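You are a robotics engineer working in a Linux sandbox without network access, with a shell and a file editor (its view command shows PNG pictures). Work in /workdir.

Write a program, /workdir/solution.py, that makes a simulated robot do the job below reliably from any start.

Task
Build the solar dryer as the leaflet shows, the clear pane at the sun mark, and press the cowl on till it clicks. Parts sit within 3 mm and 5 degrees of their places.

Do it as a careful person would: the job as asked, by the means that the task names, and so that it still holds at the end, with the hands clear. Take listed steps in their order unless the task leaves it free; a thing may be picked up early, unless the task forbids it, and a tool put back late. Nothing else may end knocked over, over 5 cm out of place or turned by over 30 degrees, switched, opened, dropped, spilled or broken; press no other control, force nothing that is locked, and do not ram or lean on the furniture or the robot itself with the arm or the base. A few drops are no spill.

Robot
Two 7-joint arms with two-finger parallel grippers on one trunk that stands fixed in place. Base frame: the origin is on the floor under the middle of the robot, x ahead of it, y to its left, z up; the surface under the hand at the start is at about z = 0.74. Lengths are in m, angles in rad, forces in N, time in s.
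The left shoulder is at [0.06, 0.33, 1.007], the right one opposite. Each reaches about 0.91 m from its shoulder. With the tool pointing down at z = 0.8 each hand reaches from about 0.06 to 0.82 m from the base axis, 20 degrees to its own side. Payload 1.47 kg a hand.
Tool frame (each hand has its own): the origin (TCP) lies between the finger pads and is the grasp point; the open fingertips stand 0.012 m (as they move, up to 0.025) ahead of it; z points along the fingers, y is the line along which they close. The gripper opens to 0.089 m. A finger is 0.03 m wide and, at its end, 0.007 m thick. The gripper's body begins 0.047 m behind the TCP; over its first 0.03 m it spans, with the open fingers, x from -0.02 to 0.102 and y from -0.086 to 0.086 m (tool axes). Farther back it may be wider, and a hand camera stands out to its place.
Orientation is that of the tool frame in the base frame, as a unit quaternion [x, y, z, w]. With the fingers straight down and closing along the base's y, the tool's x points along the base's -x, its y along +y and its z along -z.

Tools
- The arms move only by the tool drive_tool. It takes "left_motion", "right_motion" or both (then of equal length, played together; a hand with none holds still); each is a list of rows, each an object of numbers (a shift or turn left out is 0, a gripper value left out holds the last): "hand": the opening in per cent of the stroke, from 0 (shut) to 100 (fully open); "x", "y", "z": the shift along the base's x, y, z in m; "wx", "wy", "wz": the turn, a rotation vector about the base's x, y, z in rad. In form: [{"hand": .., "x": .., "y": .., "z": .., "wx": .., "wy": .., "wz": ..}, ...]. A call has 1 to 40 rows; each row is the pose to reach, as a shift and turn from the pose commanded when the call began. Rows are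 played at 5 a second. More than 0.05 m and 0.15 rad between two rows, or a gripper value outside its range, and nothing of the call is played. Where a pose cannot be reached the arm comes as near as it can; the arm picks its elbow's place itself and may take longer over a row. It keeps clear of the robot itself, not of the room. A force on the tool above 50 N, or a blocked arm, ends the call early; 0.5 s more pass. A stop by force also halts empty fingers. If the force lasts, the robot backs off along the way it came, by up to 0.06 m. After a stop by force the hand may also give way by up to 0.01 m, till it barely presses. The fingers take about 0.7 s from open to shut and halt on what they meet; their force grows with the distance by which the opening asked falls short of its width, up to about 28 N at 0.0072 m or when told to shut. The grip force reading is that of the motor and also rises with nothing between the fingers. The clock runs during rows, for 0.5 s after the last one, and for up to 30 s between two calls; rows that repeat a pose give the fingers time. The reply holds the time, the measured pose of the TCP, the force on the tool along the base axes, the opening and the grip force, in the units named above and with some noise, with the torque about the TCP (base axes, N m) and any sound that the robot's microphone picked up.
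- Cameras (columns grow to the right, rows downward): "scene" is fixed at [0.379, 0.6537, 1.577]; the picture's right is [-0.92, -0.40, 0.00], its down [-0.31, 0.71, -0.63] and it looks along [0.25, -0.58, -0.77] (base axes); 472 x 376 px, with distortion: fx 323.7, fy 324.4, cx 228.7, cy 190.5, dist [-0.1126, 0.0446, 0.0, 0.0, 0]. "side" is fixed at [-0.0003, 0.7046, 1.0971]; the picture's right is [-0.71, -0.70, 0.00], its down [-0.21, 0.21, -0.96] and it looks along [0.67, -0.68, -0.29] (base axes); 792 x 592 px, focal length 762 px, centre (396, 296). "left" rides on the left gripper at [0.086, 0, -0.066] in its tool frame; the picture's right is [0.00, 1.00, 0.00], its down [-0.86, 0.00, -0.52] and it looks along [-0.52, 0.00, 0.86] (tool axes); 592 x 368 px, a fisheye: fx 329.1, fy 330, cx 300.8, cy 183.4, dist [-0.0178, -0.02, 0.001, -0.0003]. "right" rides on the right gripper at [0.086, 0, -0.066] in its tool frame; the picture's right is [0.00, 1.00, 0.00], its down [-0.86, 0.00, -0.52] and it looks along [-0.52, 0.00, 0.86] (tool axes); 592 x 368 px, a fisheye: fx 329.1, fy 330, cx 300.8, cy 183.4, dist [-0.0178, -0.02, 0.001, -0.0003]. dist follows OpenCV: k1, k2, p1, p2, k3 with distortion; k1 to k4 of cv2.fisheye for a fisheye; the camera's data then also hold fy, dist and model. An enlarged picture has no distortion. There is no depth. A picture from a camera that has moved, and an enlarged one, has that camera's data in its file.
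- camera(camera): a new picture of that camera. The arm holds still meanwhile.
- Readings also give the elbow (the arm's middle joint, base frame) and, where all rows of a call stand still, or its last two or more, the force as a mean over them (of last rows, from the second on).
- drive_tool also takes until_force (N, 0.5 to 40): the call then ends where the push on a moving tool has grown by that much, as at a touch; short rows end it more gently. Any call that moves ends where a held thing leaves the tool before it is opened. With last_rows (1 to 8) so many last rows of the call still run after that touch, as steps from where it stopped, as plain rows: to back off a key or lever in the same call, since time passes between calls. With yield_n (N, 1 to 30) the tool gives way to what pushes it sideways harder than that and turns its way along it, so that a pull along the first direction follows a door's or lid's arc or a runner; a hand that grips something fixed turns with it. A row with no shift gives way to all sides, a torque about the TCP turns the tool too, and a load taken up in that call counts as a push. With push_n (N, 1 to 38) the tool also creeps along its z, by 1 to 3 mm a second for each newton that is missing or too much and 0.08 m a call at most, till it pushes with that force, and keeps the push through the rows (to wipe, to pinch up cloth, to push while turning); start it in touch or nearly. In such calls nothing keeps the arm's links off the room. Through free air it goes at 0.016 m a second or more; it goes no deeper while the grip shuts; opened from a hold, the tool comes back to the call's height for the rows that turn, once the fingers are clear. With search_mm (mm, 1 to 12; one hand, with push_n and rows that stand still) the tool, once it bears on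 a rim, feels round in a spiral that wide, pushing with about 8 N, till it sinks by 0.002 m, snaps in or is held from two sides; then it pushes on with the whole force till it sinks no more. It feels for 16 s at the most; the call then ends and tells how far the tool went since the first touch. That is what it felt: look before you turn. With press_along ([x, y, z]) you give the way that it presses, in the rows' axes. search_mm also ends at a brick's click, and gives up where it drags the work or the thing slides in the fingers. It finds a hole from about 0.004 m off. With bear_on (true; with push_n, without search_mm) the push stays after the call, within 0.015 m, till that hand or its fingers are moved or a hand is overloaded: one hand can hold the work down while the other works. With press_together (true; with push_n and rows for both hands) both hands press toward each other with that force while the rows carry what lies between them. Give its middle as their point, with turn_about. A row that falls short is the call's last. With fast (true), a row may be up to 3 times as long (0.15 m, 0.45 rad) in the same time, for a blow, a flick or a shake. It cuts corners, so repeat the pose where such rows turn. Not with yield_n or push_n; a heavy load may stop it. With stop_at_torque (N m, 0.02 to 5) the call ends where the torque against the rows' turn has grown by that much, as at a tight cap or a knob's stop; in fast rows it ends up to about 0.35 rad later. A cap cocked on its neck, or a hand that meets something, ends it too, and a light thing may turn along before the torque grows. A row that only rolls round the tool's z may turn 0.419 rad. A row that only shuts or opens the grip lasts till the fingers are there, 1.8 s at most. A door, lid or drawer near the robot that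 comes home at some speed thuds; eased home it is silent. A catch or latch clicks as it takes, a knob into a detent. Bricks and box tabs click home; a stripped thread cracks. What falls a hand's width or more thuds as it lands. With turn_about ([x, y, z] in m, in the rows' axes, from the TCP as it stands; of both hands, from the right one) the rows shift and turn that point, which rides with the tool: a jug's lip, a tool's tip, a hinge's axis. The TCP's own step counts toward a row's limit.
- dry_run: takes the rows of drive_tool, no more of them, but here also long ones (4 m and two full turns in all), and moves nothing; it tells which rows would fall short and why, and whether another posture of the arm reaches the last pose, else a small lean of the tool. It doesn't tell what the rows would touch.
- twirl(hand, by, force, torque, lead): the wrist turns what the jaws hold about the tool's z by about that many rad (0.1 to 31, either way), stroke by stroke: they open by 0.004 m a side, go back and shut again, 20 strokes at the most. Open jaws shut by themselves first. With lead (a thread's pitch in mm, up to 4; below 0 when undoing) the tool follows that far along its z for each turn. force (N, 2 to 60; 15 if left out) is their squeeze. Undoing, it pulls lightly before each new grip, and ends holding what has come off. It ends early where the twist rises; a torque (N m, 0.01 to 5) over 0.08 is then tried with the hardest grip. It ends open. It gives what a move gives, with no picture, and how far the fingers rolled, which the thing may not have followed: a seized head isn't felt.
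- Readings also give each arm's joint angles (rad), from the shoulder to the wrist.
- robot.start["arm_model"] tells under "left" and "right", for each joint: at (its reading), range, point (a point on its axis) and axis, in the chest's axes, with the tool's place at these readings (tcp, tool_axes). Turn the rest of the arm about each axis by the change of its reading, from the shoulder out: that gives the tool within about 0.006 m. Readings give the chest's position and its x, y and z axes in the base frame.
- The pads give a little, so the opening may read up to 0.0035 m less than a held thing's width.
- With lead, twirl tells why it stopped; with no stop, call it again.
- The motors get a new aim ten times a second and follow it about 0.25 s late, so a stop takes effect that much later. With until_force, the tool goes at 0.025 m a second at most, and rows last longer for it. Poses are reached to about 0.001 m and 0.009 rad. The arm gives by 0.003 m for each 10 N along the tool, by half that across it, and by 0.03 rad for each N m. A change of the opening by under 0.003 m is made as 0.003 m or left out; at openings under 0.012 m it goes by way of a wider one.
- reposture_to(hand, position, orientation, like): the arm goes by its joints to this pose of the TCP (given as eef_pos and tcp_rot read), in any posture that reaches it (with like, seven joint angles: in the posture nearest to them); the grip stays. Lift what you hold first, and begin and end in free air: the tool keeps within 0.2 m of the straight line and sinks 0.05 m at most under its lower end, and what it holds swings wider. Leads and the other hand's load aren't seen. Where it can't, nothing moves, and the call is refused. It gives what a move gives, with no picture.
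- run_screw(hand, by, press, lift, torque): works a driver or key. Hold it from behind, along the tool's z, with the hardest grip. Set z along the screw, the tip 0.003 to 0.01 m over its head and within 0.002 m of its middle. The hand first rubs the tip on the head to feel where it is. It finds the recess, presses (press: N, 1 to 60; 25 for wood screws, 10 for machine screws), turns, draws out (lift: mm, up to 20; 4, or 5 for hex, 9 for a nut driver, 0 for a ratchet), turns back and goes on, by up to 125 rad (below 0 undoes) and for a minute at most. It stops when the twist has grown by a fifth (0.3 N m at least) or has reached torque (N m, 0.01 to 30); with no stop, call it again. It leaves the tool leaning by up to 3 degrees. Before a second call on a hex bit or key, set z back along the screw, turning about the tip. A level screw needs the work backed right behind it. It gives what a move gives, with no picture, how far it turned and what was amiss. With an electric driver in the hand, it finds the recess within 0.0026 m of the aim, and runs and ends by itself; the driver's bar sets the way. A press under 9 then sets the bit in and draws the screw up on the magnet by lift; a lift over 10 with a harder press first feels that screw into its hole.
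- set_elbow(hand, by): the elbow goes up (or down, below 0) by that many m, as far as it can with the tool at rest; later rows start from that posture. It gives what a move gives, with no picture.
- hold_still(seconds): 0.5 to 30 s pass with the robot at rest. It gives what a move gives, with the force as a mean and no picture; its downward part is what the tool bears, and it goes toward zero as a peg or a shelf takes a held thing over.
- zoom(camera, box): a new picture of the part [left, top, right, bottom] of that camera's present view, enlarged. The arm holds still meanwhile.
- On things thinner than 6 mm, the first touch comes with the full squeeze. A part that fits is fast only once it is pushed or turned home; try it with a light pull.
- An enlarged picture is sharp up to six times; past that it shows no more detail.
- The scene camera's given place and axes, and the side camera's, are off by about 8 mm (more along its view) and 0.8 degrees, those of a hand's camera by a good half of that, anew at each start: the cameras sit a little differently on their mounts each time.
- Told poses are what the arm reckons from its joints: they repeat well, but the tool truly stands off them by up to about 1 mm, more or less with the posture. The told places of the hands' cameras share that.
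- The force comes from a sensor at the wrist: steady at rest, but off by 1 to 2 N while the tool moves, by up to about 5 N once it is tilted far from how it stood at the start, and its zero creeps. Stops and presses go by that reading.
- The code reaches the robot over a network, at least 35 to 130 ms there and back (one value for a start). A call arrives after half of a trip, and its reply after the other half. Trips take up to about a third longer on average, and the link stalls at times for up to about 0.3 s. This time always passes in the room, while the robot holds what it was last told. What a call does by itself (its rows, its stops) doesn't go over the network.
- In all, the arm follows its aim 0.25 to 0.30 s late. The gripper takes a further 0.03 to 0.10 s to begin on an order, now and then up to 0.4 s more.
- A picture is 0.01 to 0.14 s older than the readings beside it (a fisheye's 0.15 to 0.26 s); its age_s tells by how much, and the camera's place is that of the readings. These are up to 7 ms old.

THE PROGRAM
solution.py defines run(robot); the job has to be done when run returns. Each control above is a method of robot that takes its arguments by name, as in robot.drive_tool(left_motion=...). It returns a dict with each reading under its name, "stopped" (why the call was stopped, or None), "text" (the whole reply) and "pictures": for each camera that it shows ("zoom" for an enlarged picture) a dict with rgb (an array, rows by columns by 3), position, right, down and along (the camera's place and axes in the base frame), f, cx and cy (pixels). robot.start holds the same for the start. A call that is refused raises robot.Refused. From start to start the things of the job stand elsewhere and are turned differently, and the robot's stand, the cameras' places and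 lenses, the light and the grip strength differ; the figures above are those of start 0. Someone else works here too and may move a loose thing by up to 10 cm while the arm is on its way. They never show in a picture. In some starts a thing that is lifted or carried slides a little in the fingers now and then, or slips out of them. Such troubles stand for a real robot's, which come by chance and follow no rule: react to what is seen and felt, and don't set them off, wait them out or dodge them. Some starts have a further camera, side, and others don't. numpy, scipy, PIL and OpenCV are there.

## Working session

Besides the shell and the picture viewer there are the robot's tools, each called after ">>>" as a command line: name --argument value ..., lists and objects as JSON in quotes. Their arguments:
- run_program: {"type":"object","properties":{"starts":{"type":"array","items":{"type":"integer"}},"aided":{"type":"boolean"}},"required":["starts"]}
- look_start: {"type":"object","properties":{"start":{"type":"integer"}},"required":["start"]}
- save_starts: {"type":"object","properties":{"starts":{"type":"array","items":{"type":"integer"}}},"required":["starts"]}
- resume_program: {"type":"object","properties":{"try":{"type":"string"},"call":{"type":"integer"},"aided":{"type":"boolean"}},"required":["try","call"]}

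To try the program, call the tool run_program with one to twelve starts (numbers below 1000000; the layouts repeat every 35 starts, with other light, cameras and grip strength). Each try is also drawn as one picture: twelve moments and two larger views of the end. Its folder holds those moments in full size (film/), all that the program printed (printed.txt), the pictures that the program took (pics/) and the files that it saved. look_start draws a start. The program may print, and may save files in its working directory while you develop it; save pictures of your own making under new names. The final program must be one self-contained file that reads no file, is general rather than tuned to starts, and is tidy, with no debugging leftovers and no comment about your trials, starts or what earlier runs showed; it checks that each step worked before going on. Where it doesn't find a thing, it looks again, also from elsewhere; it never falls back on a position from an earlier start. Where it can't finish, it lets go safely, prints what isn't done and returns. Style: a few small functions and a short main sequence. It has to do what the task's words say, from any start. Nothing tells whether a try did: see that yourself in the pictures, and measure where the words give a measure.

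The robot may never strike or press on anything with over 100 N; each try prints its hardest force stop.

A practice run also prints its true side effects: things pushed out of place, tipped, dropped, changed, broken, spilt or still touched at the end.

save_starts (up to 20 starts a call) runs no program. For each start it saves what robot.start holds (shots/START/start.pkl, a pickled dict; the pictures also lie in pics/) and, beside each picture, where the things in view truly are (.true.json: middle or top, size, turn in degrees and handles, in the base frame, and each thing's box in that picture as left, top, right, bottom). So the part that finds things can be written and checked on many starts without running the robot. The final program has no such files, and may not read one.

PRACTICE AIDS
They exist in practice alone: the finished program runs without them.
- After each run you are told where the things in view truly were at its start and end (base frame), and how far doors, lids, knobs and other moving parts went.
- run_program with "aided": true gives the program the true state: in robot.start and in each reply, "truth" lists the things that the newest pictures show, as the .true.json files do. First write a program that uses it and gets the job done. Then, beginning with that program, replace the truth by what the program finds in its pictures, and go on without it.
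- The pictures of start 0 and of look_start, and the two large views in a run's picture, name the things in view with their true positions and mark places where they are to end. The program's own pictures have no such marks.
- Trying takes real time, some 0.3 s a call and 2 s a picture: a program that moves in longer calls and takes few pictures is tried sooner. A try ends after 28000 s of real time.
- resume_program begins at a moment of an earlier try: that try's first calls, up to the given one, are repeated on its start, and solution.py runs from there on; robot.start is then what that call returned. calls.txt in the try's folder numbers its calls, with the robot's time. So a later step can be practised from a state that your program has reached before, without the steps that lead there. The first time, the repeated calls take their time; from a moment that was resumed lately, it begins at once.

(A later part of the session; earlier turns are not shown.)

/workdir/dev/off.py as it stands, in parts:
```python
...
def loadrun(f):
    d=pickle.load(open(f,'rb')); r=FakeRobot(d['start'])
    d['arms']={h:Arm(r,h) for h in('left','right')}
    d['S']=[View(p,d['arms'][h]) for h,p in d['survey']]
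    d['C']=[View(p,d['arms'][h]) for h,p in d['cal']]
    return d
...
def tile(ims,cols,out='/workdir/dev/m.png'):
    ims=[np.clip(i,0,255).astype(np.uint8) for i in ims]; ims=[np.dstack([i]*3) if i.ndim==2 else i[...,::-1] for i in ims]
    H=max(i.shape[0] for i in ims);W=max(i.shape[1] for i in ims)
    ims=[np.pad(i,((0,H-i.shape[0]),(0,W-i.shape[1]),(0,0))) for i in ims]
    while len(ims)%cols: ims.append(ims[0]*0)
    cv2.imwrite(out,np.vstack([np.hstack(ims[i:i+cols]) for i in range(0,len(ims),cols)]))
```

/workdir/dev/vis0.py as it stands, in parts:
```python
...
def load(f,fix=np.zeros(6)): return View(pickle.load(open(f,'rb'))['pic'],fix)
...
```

```bash
cd /workdir && cat dev/exp_collect.py && echo ------- && cat dev/off.py && echo ------- && cat dev/vis0.py && echo ---- && cat dev/tab.py && python dev/tab.py
```

```text
import pickle
def run(robot):
    arms=[Arm(robot,'left'),Arm(robot,'right')]
    out={'start':robot.start,'survey':[],'cal':[]}
    truth={}
    for a in arms: a.swing(tool((0.35,0.55*a.sign,1.15),0,30))
    for a in arms:
        for x,y,t in [(0.47,0.56,35),(0.58,0.33,48),(0.47,0.12,35)]:
            a.swing(tool((x,y*a.sign,1.15),0,t))
            r=robot.camera(camera=a.side); out['survey'].append((a.side,r['pictures'][a.side]))
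            for t in r['truth']: truth[t['name'],tuple(t['centre'])]=t
        B=[t for t in truth.values() if 'base' in t['name']][0]
        B=flat(*B['centre'][:2],0.76,B['yaw'])
        C=apply(B,[[a_*.125,b_*.105,0] for a_ in(-1,1) for b_ in (-1,1)])
        h=a.heading_to(B[:3,3]); F=flat(*B[:3,3],h)
        for dx,dy,dz,dh,t in [(-.10,0,.24,0,35),(-.12,.10,.27,-10,40),(-.12,-.10,.27,10,40),(-.03,.06,.25,-70,31),(-.03,-.06,.25,70,31),(-.02,0,.25,0,15)]:
            for back in np.arange(0,.2,.02):
                T=tool(apply(F,[dx-back,dy,dz]),h+dh,t)
                if a.strain(T)<1: break
            ok=a.swing(T); v=a.look(C); out['cal'].append((a.side,v.lens))
            pass
        a.swing(tool((0.35,0.55*a.sign,1.15),0,30))
    out['truth']=list(truth.values())
    pickle.dump(out,open('data.pkl','wb'))
-------
import pickle,glob,sys,types
src=''.join(open(f).read()+'\n' for f in sorted(glob.glob('/workdir/src/[1-9]_*.py')))
exec(compile(src,'sol','exec'),globals())
np.set_printoptions(precision=2,suppress=True,linewidth=200)
class FakeRobot:
    def __init__(s,start): s.start=start
def loadrun(f):
    d=pickle.load(open(f,'rb')); r=FakeRobot(d['start'])
    d['arms']={h:Arm(r,h) for h in('left','right')}
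    d['S']=[View(p,d['arms'][h]) for h,p in d['survey']]
    d['C']=[View(p,d['arms'][h]) for h,p in d['cal']]
    return d
RUNS=sorted(glob.glob('/workdir/runs/*/data.pkl'))
def tile(ims,cols,out='/workdir/dev/m.png'):
    ims=[np.clip(i,0,255).astype(np.uint8) for i in ims]; ims=[np.dstack([i]*3) if i.ndim==2 else i[...,::-1] for i in ims]
    H=max(i.shape[0] for i in ims);W=max(i.shape[1] for i in ims)
    ims=[np.pad(i,((0,H-i.shape[0]),(0,W-i.shape[1]),(0,0))) for i in ims]
    while len(ims)%cols: ims.append(ims[0]*0)
    cv2.imwrite(out,np.vstack([np.hstack(ims[i:i+cols]) for i in range(0,len(ims),cols)]))
-------
import numpy as np, cv2, pickle
from scipy.spatial.transform import Rotation as Rot
from scipy.optimize import least_squares
def rotv(w): return cv2.Rodrigues(np.asarray(w,float))[0]
def Rz(d): return rotv([0,0,np.radians(d)])
class View:
    def __init__(s,pic,fix=np.zeros(6)):
        s.pic=pic; s.rgb=pic['rgb']; s.img=pic['rgb'].astype(np.float32)
        s.p0=np.array(pic['position']); R=np.array([pic['right'],pic['down'],pic['along']]).T
        u,_,vt=np.linalg.svd(R); s.R0=u@vt
        s.set(fix)
    def set(s,fix): s.p=s.p0+s.R0@fix[:3]; s.R=s.R0@rotv(fix[3:6])
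    def project(s,P):
        c=(P-s.p)@s.R; pic=s.pic
        return np.stack([c[...,0]/c[...,2]*pic['f']+pic['cx']-.5,c[...,1]/c[...,2]*pic.get('fy',pic['f'])+pic['cy']-.5],-1)
    def sample(s,uv):
        uv=uv.astype(np.float32)
        return cv2.remap(s.img,uv[...,0],uv[...,1],cv2.INTER_LINEAR,borderMode=cv2.BORDER_REPLICATE)
def seg(a,b,n=12):
    a,b=np.array(a,float),np.array(b,float); t=np.linspace(.1,.9,n)[:,None]
    return np.hstack([a+(b-a)*t,np.tile((b-a)/np.linalg.norm(b-a),(n,1))])
def rect(cx,cy,z,w,h,n=12):
    c=[(cx+sx*w/2,cy+sy*h/2,z) for sx,sy in((-1,-1),(1,-1),(1,1),(-1,1))]
    return np.vstack([seg(c[i],c[(i+1)%4],n) for i in range(4)])
def circ(cx,cy,z,r,n=24):
    a=np.arange(n)*2*np.pi/n
    return np.c_[cx+r*np.cos(a),cy+r*np.sin(a),np.full(n,z),-np.sin(a),np.cos(a),0*a]
def place(E,R,t): return np.hstack([E[:,:3]@R.T+t,E[:,3:6]@R.T])
def search(v,E,rng):
    uv=v.project(E[:,:3]); t=v.project(E[:,:3]+E[:,3:6]*1e-4)-uv; t/=np.linalg.norm(t,axis=1)[:,None]+1e-12
    n=np.c_[-t[:,1],t[:,0]]; k=np.arange(-rng-2,rng+2.01,.5)
    prof=sum(v.sample(uv[:,None]+n[:,None]*k[None,:,None]+t[:,None]*a) for a in(-2,-1,0,1,2))/5
    g=np.linalg.norm(prof[:,4:]-prof[:,:-4],axis=2); k=k[2:-2]
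    i=np.argmax(g[:,1:-1]*np.exp(-.5*(k[1:-1]/rng)**2),1)+1; r=np.arange(len(i))
    for _ in range(3): i=np.clip(i+(g[r,i+1]>g[r,i])*1-(g[r,i-1]>g[r,i])*1,1,len(k)-2)
    a,b,c=g[r,i-1],g[r,i],g[r,i+1]
    d=k[i]+.5*np.clip(.5*(a-c)/(a-2*b+c-1e-9),-1,1)
    H,W=v.img.shape[:2]
    ok=(b>8)&(uv.min(1)>4)&(uv[:,0]<W-5)&(uv[:,1]<H-5)
    return uv+n*d[:,None],n,ok
def fit(views,model,x,rngs=(12,6,3,2),calib=None):
    for rng in rngs:
        if calib: calib(x)
        M=[search(v,model(x),rng) for v in views]
        def f(x):
            if calib: calib(x)
            E=model(x)
            return np.concatenate([((v.project(E[:,:3])-q)*n).sum(1)[ok] for v,(q,n,ok) in zip(views,M)])
        r=least_squares(f,x,loss='cauchy',f_scale=max(.4,rng/4),x_scale='jac'); x=r.x
    print('med',np.median(abs(r.fun)).round(3),'inl',(abs(r.fun)<.7).mean().round(2),len(r.fun))
    return x
def ortho(v,o,ex,ey,w,h,res):
    a=np.arange(-w/2,w/2,res)+res/2; b=-(np.arange(-h/2,h/2,res)+res/2)
    P=np.array(o)+a[None,:,None]*np.array(ex)+b[:,None,None]*np.array(ey)
    return v.sample(v.project(P)).clip(0,255).astype(np.uint8)
def grid(im,w,h,res,step=0.01):
    im=im[...,::-1].copy(); o=im.copy()
    for a in np.arange(-20,21)*step:
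        u=int(round((a+w/2)/res)); vv=int(round((h/2-a)/res))
        cv2.line(o,(u,0),(u,im.shape[0]),(255,255,0),1); cv2.line(o,(0,vv),(im.shape[1],vv),(255,255,0),1)
    im=cv2.addWeighted(im,.65,o,.35,0)
    for a in np.arange(-20,21)*step:
        u=int(round((a+w/2)/res)); vv=int(round((h/2-a)/res))
        cv2.putText(im,f'{a*1000:.0f}',(u+1,10),0,.35,(255,255,255),1);cv2.putText(im,f'{a*1000:.0f}',(0,vv-1),0,.35,(255,255,255),1)
    return im
def load(f,fix=np.zeros(6)): return View(pickle.load(open(f,'rb'))['pic'],fix)
def draw(v,E):
    im=v.rgb[...,::-1].copy()
    for u in v.project(E[:,:3]): cv2.circle(im,tuple(int(x) for x in np.round(u*16)),16,(255,255,0),-1,cv2.LINE_AA,4)
    return im
----
import json, glob
for s in range(20):
    T={}
    for c in ['scene','side','left','right']:
        try: t=json.load(open(f'shots/{s}/pics/000_{c}.true.json'))['things']
        except: continue
        for x in t: T[(x['name'],tuple(x['centre']))]=x
    out=[]
    def f(x): return f"({x['centre'][0]:.2f},{x['centre'][1]:.2f},{x['yaw']:.0f})"
    g=lambda n:[x for x in T.values() if x['name']==n]
    print(s,'B',*map(f,g('dryer base')),'St',*map(f,g('heat stone')),'P',f(g('grooved post')[0]),[x['yaw'] for x in g('grooved post')],'Pane',*map(f,g('clear pane')),'Sv',*map(f,g('drying sieve')),'R',*map(f,g('dryer roof')),'pi',*map(f,g('chimney pipe')),'th',*map(f,g('stem thermometer')),'cw',*map(f,g('chimney cowl')), set(tuple(x['size']) for x in T.values()).__len__())
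0 B (0.68,-0.06,-177) St (0.46,0.40,-112) P (0.54,0.39,-88) [-88.0, 92.0, 2.0, -88.0] Pane (0.66,0.14,3) Sv (0.47,0.19,23) (0.47,-0.12,10) R (0.66,-0.31,-91) pi (0.85,-0.44,78) th (0.76,-0.52,-146) cw (0.59,-0.51,6) 9
1 B (0.55,-0.06,-91) St (0.67,0.39,-37) P (0.39,0.35,-91) [-91.0, 89.0, -1.0, -91.0] Pane (0.62,0.17,-5) Sv (0.42,0.21,-156) (0.36,-0.27,62) R (0.58,-0.31,-91) pi (0.37,-0.50,73) th (0.58,-0.48,-90) cw (0.75,-0.38,124) 9
2 B (0.63,-0.10,-82) St (0.75,0.39,-95) P (0.50,0.30,-90) [-90.0, 90.0, 0.0, -90.0] Pane (0.66,0.12,12) Sv (0.45,0.15,-75) (0.41,-0.31,-76) R (0.61,-0.36,-87) pi (0.46,-0.54,65) th (0.88,-0.46,160) cw (0.33,-0.51,40) 9
3 B (0.56,0.01,2) St (0.45,0.47,-83) P (0.62,0.39,-83) [-83.0, 97.0, 7.0, -83.0] Pane (0.68,0.21,5) Sv (0.49,0.22,-70) (0.46,-0.19,84) R (0.64,-0.23,-97) pi (0.82,-0.50,62) th (0.58,-0.39,179) cw (0.66,-0.44,-3) 9
4 B (0.56,-0.00,-85) St (0.52,0.36,-85) P (0.61,0.43,-78) [-78.0, 102.0, 12.0, -78.0] Pane (0.72,0.23,-7) Sv (0.46,0.21,90) (0.49,-0.22,-93) R (0.68,-0.25,-89) pi (0.83,-0.43,96) th (0.65,-0.42,68) cw (0.74,-0.51,-67) 9
5 B (0.69,-0.14,81) St (0.87,0.33,-166) P (0.51,0.30,-66) [-66.0, 114.0, 24.0, -66.0] Pane (0.70,0.11,10) Sv (0.51,0.09,-92) (0.49,-0.31,-79) R (0.91,-0.38,85) pi (0.62,-0.54,-72) th (0.51,-0.55,-159) cw (0.70,-0.34,139) 9
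6 B (0.70,-0.04,-91) St (0.76,0.47,-13) P (0.60,0.36,-91) [-91.0, 89.0, -1.0, -91.0] Pane (0.69,0.17,-6) Sv (0.51,0.13,-83) (0.51,-0.16,179) R (0.71,-0.30,86) pi (0.72,-0.48,113) th (0.47,-0.34,23) cw (0.63,-0.48,-53) 9
7 B (0.58,-0.12,-95) St (0.33,0.27,-111) P (0.42,0.31,-68) [-68.0, 112.0, 22.0, -68.0] Pane (0.55,0.12,3) Sv (0.36,0.11,24) (0.37,-0.16,116) R (0.57,-0.40,-88) pi (0.35,-0.37,-170) th (0.40,-0.53,173) cw (0.75,-0.56,139) 9
8 B (0.65,-0.10,-90) St (0.48,-0.06,-51) P (0.66,0.35,-107) [-107.0, 73.0, -17.0, -107.0] Pane (0.70,0.12,-5) Sv (0.53,0.14,3) (0.50,-0.34,-92) R (0.71,-0.36,-79) pi (0.84,-0.53,45) th (0.52,-0.22,12) cw (0.59,-0.61,28) 9
9 B (0.69,-0.14,-94) St (0.42,0.21,-1) P (0.47,0.28,-83) [-83.0, 97.0, 7.0, -83.0] Pane (0.67,0.08,0) Sv (0.46,-0.01,-94) (0.50,-0.27,-88) R (0.68,-0.42,91) pi (0.57,-0.61,141) th (0.54,-0.40,63) cw (0.45,-0.60,136) 9
10 B (0.42,-0.06,84) St (0.43,0.47,26) P (0.48,0.37,-85) [-85.0, 95.0, 5.0, -85.0] Pane (0.54,0.17,5) Sv (0.36,0.18,-81) (0.36,-0.29,-96) R (0.56,-0.31,-88) pi (0.56,-0.51,3) th (0.46,-0.52,-26) cw (0.72,-0.41,-115) 9
11 B (0.63,-0.10,-97) St (0.43,0.41,122) P (0.51,0.31,-89) [-89.0, 91.0, 1.0, -89.0] Pane (0.61,0.12,-7) Sv (0.42,0.00,166) (0.41,-0.18,-72) R (0.64,-0.39,-92) pi (0.74,-0.57,166) th (0.54,-0.42,111) cw (0.46,-0.56,-25) 9
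12 B (0.65,0.00,-90) St (0.42,0.28,54) P (0.55,0.40,-90) [-90.0, 90.0, 0.0, -90.0] Pane (0.59,0.21,14) Sv (0.64,0.51,-174) (0.46,-0.25,-87) R (0.67,-0.27,-91) pi (0.79,-0.43,17) th (0.51,-0.46,155) cw (0.65,-0.54,31) 9
13 B (0.62,-0.01,-90) St (0.50,0.30,-59) P (0.58,0.44,-91) [-91.0, 89.0, -1.0, -91.0] Pane (0.65,0.22,14) Sv (0.42,0.13,-104) (0.41,-0.09,125) R (0.65,-0.27,-90) pi (0.69,-0.47,-15) th (0.59,-0.49,-48) cw (0.48,-0.48,-136) 9
14 B (0.66,-0.01,-85) St (0.48,0.46,156) P (0.59,0.43,-100) [-100.0, 80.0, -10.0, -100.0] Pane (0.65,0.21,13) Sv (0.47,0.21,-98) (0.46,-0.24,-94) R (0.66,-0.26,-90) pi (0.77,-0.41,-135) th (0.92,-0.24,-160) cw (0.55,-0.46,79) 9
15 B (0.61,-0.05,-88) St (0.38,0.40,-155) P (0.49,0.37,-73) [-73.0, 107.0, 17.0, -73.0] Pane (0.59,0.17,-10) Sv (0.41,0.15,-4) (0.42,-0.20,-179) R (0.60,-0.30,-89) pi (0.77,-0.30,47) th (0.65,-0.47,-37) cw (0.46,-0.33,-52) 9
16 B (0.48,-0.16,-178) St (0.41,0.28,-91) P (0.61,0.29,-107) [-107.0, 73.0, -17.0, -107.0] Pane (0.66,0.06,-3) Sv (0.46,0.06,-122) (0.42,-0.36,-102) R (0.61,-0.41,-90) pi (0.45,-0.60,127) th (0.37,-0.53,-54) cw (0.62,-0.57,74) 9
17 B (0.70,-0.01,-92) St (0.47,0.39,-157) P (0.59,0.45,-94) [-94.0, 86.0, -4.0, -94.0] Pane (0.74,0.22,-13) Sv (0.55,0.24,-151) (0.50,-0.20,-98) R (0.71,-0.26,-86) pi (0.61,-0.50,-68) th (0.88,-0.38,33) cw (0.71,-0.48,-112) 9
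18 B (0.69,-0.06,-80) St (0.49,0.31,-31) P (0.64,0.36,-87) [-87.0, 93.0, 3.0, -87.0] Pane (0.65,0.18,-3) Sv (0.47,0.11,-101) (0.49,-0.20,-75) R (0.71,-0.37,12) pi (0.72,-0.57,-90) th (0.46,-0.33,171) cw (0.48,-0.55,-127) 9
19 B (0.66,0.00,-88) St (0.60,0.51,172) P (0.58,0.41,-95) [-95.0, 85.0, -5.0, -95.0] Pane (0.69,0.22,-5) Sv (0.49,0.06,96) (0.52,-0.21,-99) R (0.73,-0.24,-88) pi (0.67,-0.46,95) th (0.47,-0.34,-51) cw (0.82,-0.47,60) 9
```

View /workdir/start0/pics/000_side.png

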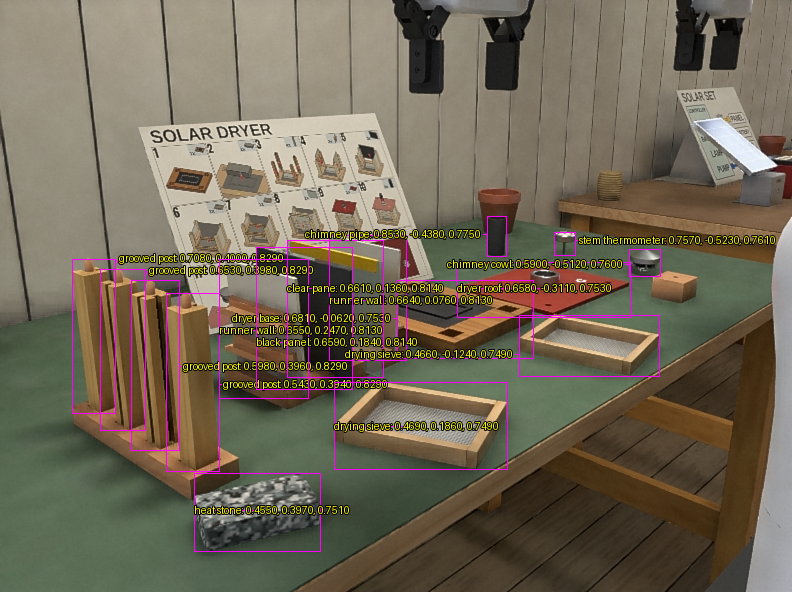

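```bash
cd /workdir && cat shots/1/pics/000_scene.true.json | head -c 5000; echo; cat > dev/t1.py <<'E'
exec(open('/workdir/dev/off.py').read())
d=loadrun('/workdir/runs/009_start1/data.pkl')
tile([v.image for v in d['S']],3)
E
python dev/t1.py
```

```text
{"time_s": 0.0, "things": [{"name": "dryer base", "centre": [0.549, -0.058, 0.753], "size": [0.22, 0.18, 0.026], "yaw": -91.0, "tilt": 0, "foot_top_z": [0.74, 0.766], "box": [210, 182, 291, 254]}, {"name": "heat stone", "centre": [0.666, 0.394, 0.751], "size": [0.09, 0.048, 0.022], "yaw": -37.0, "tilt": 0, "foot_top_z": [0.74, 0.762], "box": [337, 153, 356, 174]}, {"name": "grooved post", "centre": [0.392, 0.348, 0.829], "size": [0.024, 0.024, 0.166], "yaw": -91.0, "tilt": 0, "foot_top_z": [0.746, 0.912], "box": [281, 106, 294, 138]}, {"name": "grooved post", "centre": [0.447, 0.347, 0.829], "size": [0.024, 0.024, 0.166], "yaw": 89.0, "tilt": 0, "foot_top_z": [0.746, 0.912], "box": [291, 112, 306, 144]}, {"name": "grooved post", "centre": [0.502, 0.346, 0.829], "size": [0.024, 0.024, 0.166], "yaw": -1.0, "tilt": 0, "foot_top_z": [0.746, 0.912], "box": [302, 118, 317, 150]}, {"name": "grooved post", "centre": [0.557, 0.345, 0.829], "size": [0.024, 0.024, 0.166], "yaw": -91.0, "tilt": 0, "foot_top_z": [0.746, 0.912], "box": [317, 124, 329, 146]}, {"name": "runner wall", "centre": [0.627, 0.276, 0.813], "size": [0.116, 0.024, 0.136], "yaw": 175.0, "tilt": 4, "foot_top_z": [0.745, 0.882], "box": [312, 142, 343, 174]}, {"name": "runner wall", "centre": [0.613, 0.105, 0.813], "size": [0.116, 0.024, 0.136], "yaw": -5.0, "tilt": 4, "foot_top_z": [0.745, 0.882], "box": [282, 164, 314, 206]}, {"name": "black panel", "centre": [0.622, 0.213, 0.814], "size": [0.156, 0.004, 0.136], "yaw": -5.0, "tilt": 1, "foot_top_z": [0.746, 0.882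], "box": [296, 146, 338, 195]}, {"name": "clear pane", "centre": [0.618, 0.165, 0.814], "size": [0.156, 0.004, 0.136], "yaw": -5.0, "tilt": 1, "foot_top_z": [0.746, 0.882], "box": [290, 154, 328, 202]}, {"name": "drying sieve", "centre": [0.422, 0.21, 0.749], "size": [0.143, 0.112, 0.018], "yaw": -156.0, "tilt": 0, "foot_top_z": [0.74, 0.758], "box": [249, 142, 291, 173]}, {"name": "drying sieve", "centre": [0.359, -0.271, 0.749], "size": [0.143, 0.112, 0.018], "yaw": 62.0, "tilt": 0, "foot_top_z": [0.74, 0.758], "box": [145, 203, 192, 243]}, {"name": "dryer roof", "centre": [0.576, -0.313, 0.753], "size": [0.22, 0.18, 0.026], "yaw": -91.0, "tilt": 0, "foot_top_z": [0.74, 0.766], "box": [158, 231, 248, 318]}, {"name": "chimney pipe", "centre": [0.374, -0.502, 0.775], "size": [0.034, 0.034, 0.07], "yaw": 73.0, "tilt": 0, "foot_top_z": [0.74, 0.81], "box": [104, 256, 122, 276]}, {"name": "stem thermometer", "centre": [0.576, -0.478, 0.761], "size": [0.038, 0.038, 0.041], "yaw": -90.0, "tilt": 0, "foot_top_z": [0.74, 0.781], "box": [154, 298, 168, 313]}, {"name": "chimney cowl", "centre": [0.75, -0.384, 0.76], "size": [0.05, 0.05, 0.041], "yaw": 124.0, "tilt": 0, "foot_top_z": [0.74, 0.781], "box": [219, 316, 237, 335]}]}
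```

View /workdir/dev/m.png

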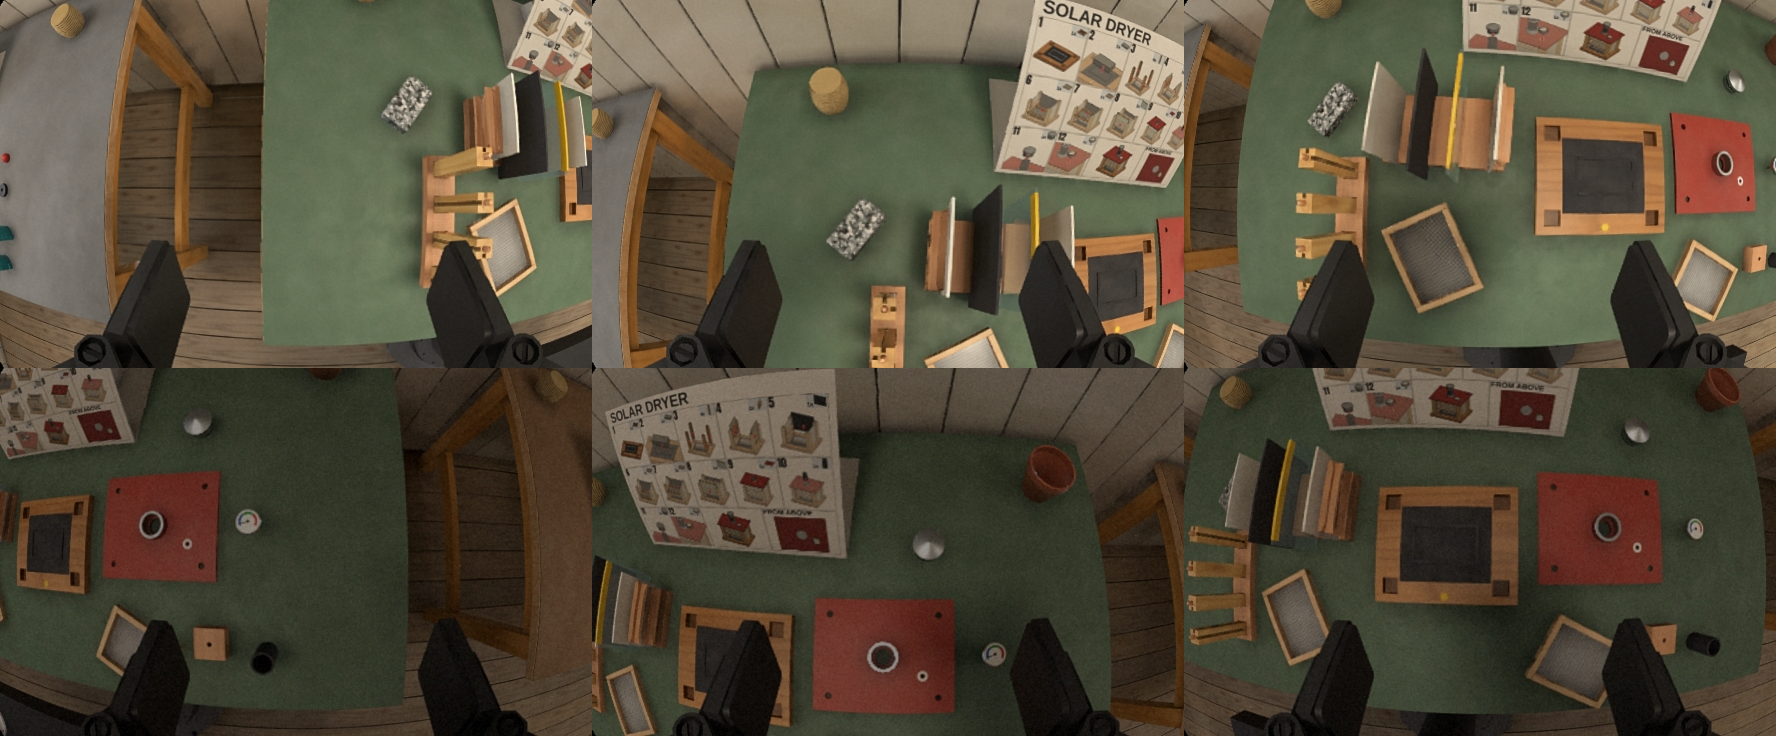

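```bash
cd /workdir && df -h . | tail -1 && ls runs/009_start1 runs/009_start1/pics | head -30 && head -5 runs/009_start1/calls.txt && ls runs/00[4-7]*/ && du -sh runs/009_start1 && python - <<'E'
import pickle
d=pickle.load(open('runs/009_start1/data.pkl','rb'))
print(d['start'].keys()); print(d['start']['arm_model']['left'])
print({k:v for k,v in d['cal'][0][1].items() if k!='rgb'})
E
```

```text
/dev/vda        252G  1.8G   80G   3% /
runs/009_start1:
calls.txt
data.pkl
film
film.png
pics
printed.txt
solution.py

runs/009_start1/pics:
000_left.json
000_left.png
000_right.json
000_right.png
000_scene.json
000_scene.png
000_side.json
000_side.png
005_left.json
005_left.png
007_left.json
007_left.png
010_left.json
010_left.png
012_zoom.json
012_zoom.png
014_zoom.json
014_zoom.png
017_zoom.json
017_zoom.png
1 2.8 s reposture_to
2 5.3 s reposture_to
3 7.2 s reposture_to
4 7.3 s camera
5 9.8 s reposture_to
runs/004_start0/:
calls.txt
film
film.png
leaf_0_0.png
leaf_0_1.png
leaf_0_2.png
leaf_0_3.png
leaf_0_4.png
leaf_1_0.png
leaf_1_1.png
leaf_1_2.png
leaf_1_3.png
leaf_1_4.png
leaf_2_0.png
leaf_2_1.png
leaf_2_2.png
leaf_2_3.png
leaf_2_4.png
pics
printed.txt
solution.py
v_base.png
v_cowl.png
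v_pipe.png
v_posts.png
v_posts2.png
v_rack.png
v_roof.png
v_sieve.png
v_thermo.png

runs/005_start4/:
base0.pkl
base1.pkl
base2.pkl
base3.pkl
base4.pkl
base5.pkl
calls.txt
cw.pkl
f0.pkl
f100.pkl
f30.pkl
f60.pkl
film
film.png
pics
pipe.pkl
post0.pkl
post1.pkl
printed.txt
rack0.pkl
rack1.pkl
rack2.pkl
rack3.pkl
rbase0.pkl
rbase1.pkl
rbase2.pkl
rbase3.pkl
rbase4.pkl
rbase5.pkl
roof0.pkl
roof1.pkl
sieve0.pkl
sieve1.pkl
solution.py
stone.pkl
th.pkl

runs/006_start17/:
a.pkl
calls.txt
film
film.png
pics
printed.txt
solution.py

runs/007_start4/:
calls.txt
film
film.png
g0.pkl
g0_L.pk
g1.pkl
g1_L.pk
g2.pkl
g2_L.pk
g3.pkl
g3_L.pk
g4.pkl
g4_L.pk
leaf0.pkl
leaf00.pkl
leaf01.pkl
leaf02.pkl
leaf03.pkl
leaf1.pkl
leaf10.pkl
leaf11.pkl
leaf12.pkl
leaf13.pkl
own.pkl
pics
printed.txt
solution.py
w0.pkl
w0_L.pk
w1.pkl
w1_L.pk
33M	runs/009_start1
dict_keys(['stopped', 'text', 't', 'left_eef_pos', 'left_tcp_rot', 'left_contact_force', 'left_torque', 'left_width', 'left_gripper_force', 'left_joint angles', 'left_elbow', 'right_eef_pos', 'right_tcp_rot', 'right_contact_force', 'right_torque', 'right_width', 'right_gripper_force', 'right_joint angles', 'right_elbow', 'chest position', 'chest axes', 'truth', 'pictures', 'arm_model'])
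{'at': [0.67946, -0.29758, -0.25098, 2.04902, -0.07383, 1.3816, -2.68851], 'range': [[-3.05433, 3.05433], [-2.02458, 2.05949], [-3.05433, 3.05433], [-0.05236, 3.15905], [-3.05433, 3.05433], [-1.65806, 3.10669], [-3.05433, 3.05433]], 'point': [[0.06, 0.33, 0.0], [0.06, 0.33, 0.0], [-0.0068, 0.384, 0.2801], [0.0392, 0.3636, 0.295], [0.3572, 0.2151, 0.3066], [0.3572, 0.2151, 0.3066], [0.4255, 0.1818, 0.2097]], 'axis': [[0.0, 0.0, -1.0], [0.6284, 0.7779, 0.0], [0.2281, -0.1843, -0.956], [0.4241, 0.9027, -0.0728], [-0.8831, 0.43, 0.1878], [0.4377, 0.8991, -0.0003], [-0.0001, 0.0004, 1.0]], 'slides': [False, False, False, False, False, False, False], 'tcp': [0.4255, 0.1817, 0.0599], 'tool_axes': [[-1.0, 0.0, -0.0001], [0.0, 1.0, -0.0004], [0.0001, -0.0004, -1.0]]}
{'position': array([ 0.4965, -0.0155,  1.1038]), 'right': array([-0.6207, -0.7841,  0.0009]), 'down': array([-0.7824,  0.6193, -0.0661]), 'along': array([ 0.0513, -0.0416, -0.9978]), 'f': 520.8, 'cx': 296.5, 'cy': 365.6, 'age_s': 0.156}
```

```bash
cd /workdir && cat > dev/t1.py <<'E'
import cv2,pickle,numpy as np
ims=[cv2.imread(f'/workdir/runs/004_start0/v_{n}.png') for n in ['posts','posts2','rack','cowl','thermo','pipe']]
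print([i.shape for i in ims])
ims=[cv2.resize(i,(592,int(592*i.shape[0]/i.shape[1]))) for i in ims]
exec(open('/workdir/dev/off.py').read())
tile([i[...,::-1] for i in ims],3)
E
python dev/t1.py
```

```text
[(592, 592, 3), (592, 592, 3), (592, 592, 3), (592, 592, 3), (592, 592, 3), (592, 592, 3)]
```

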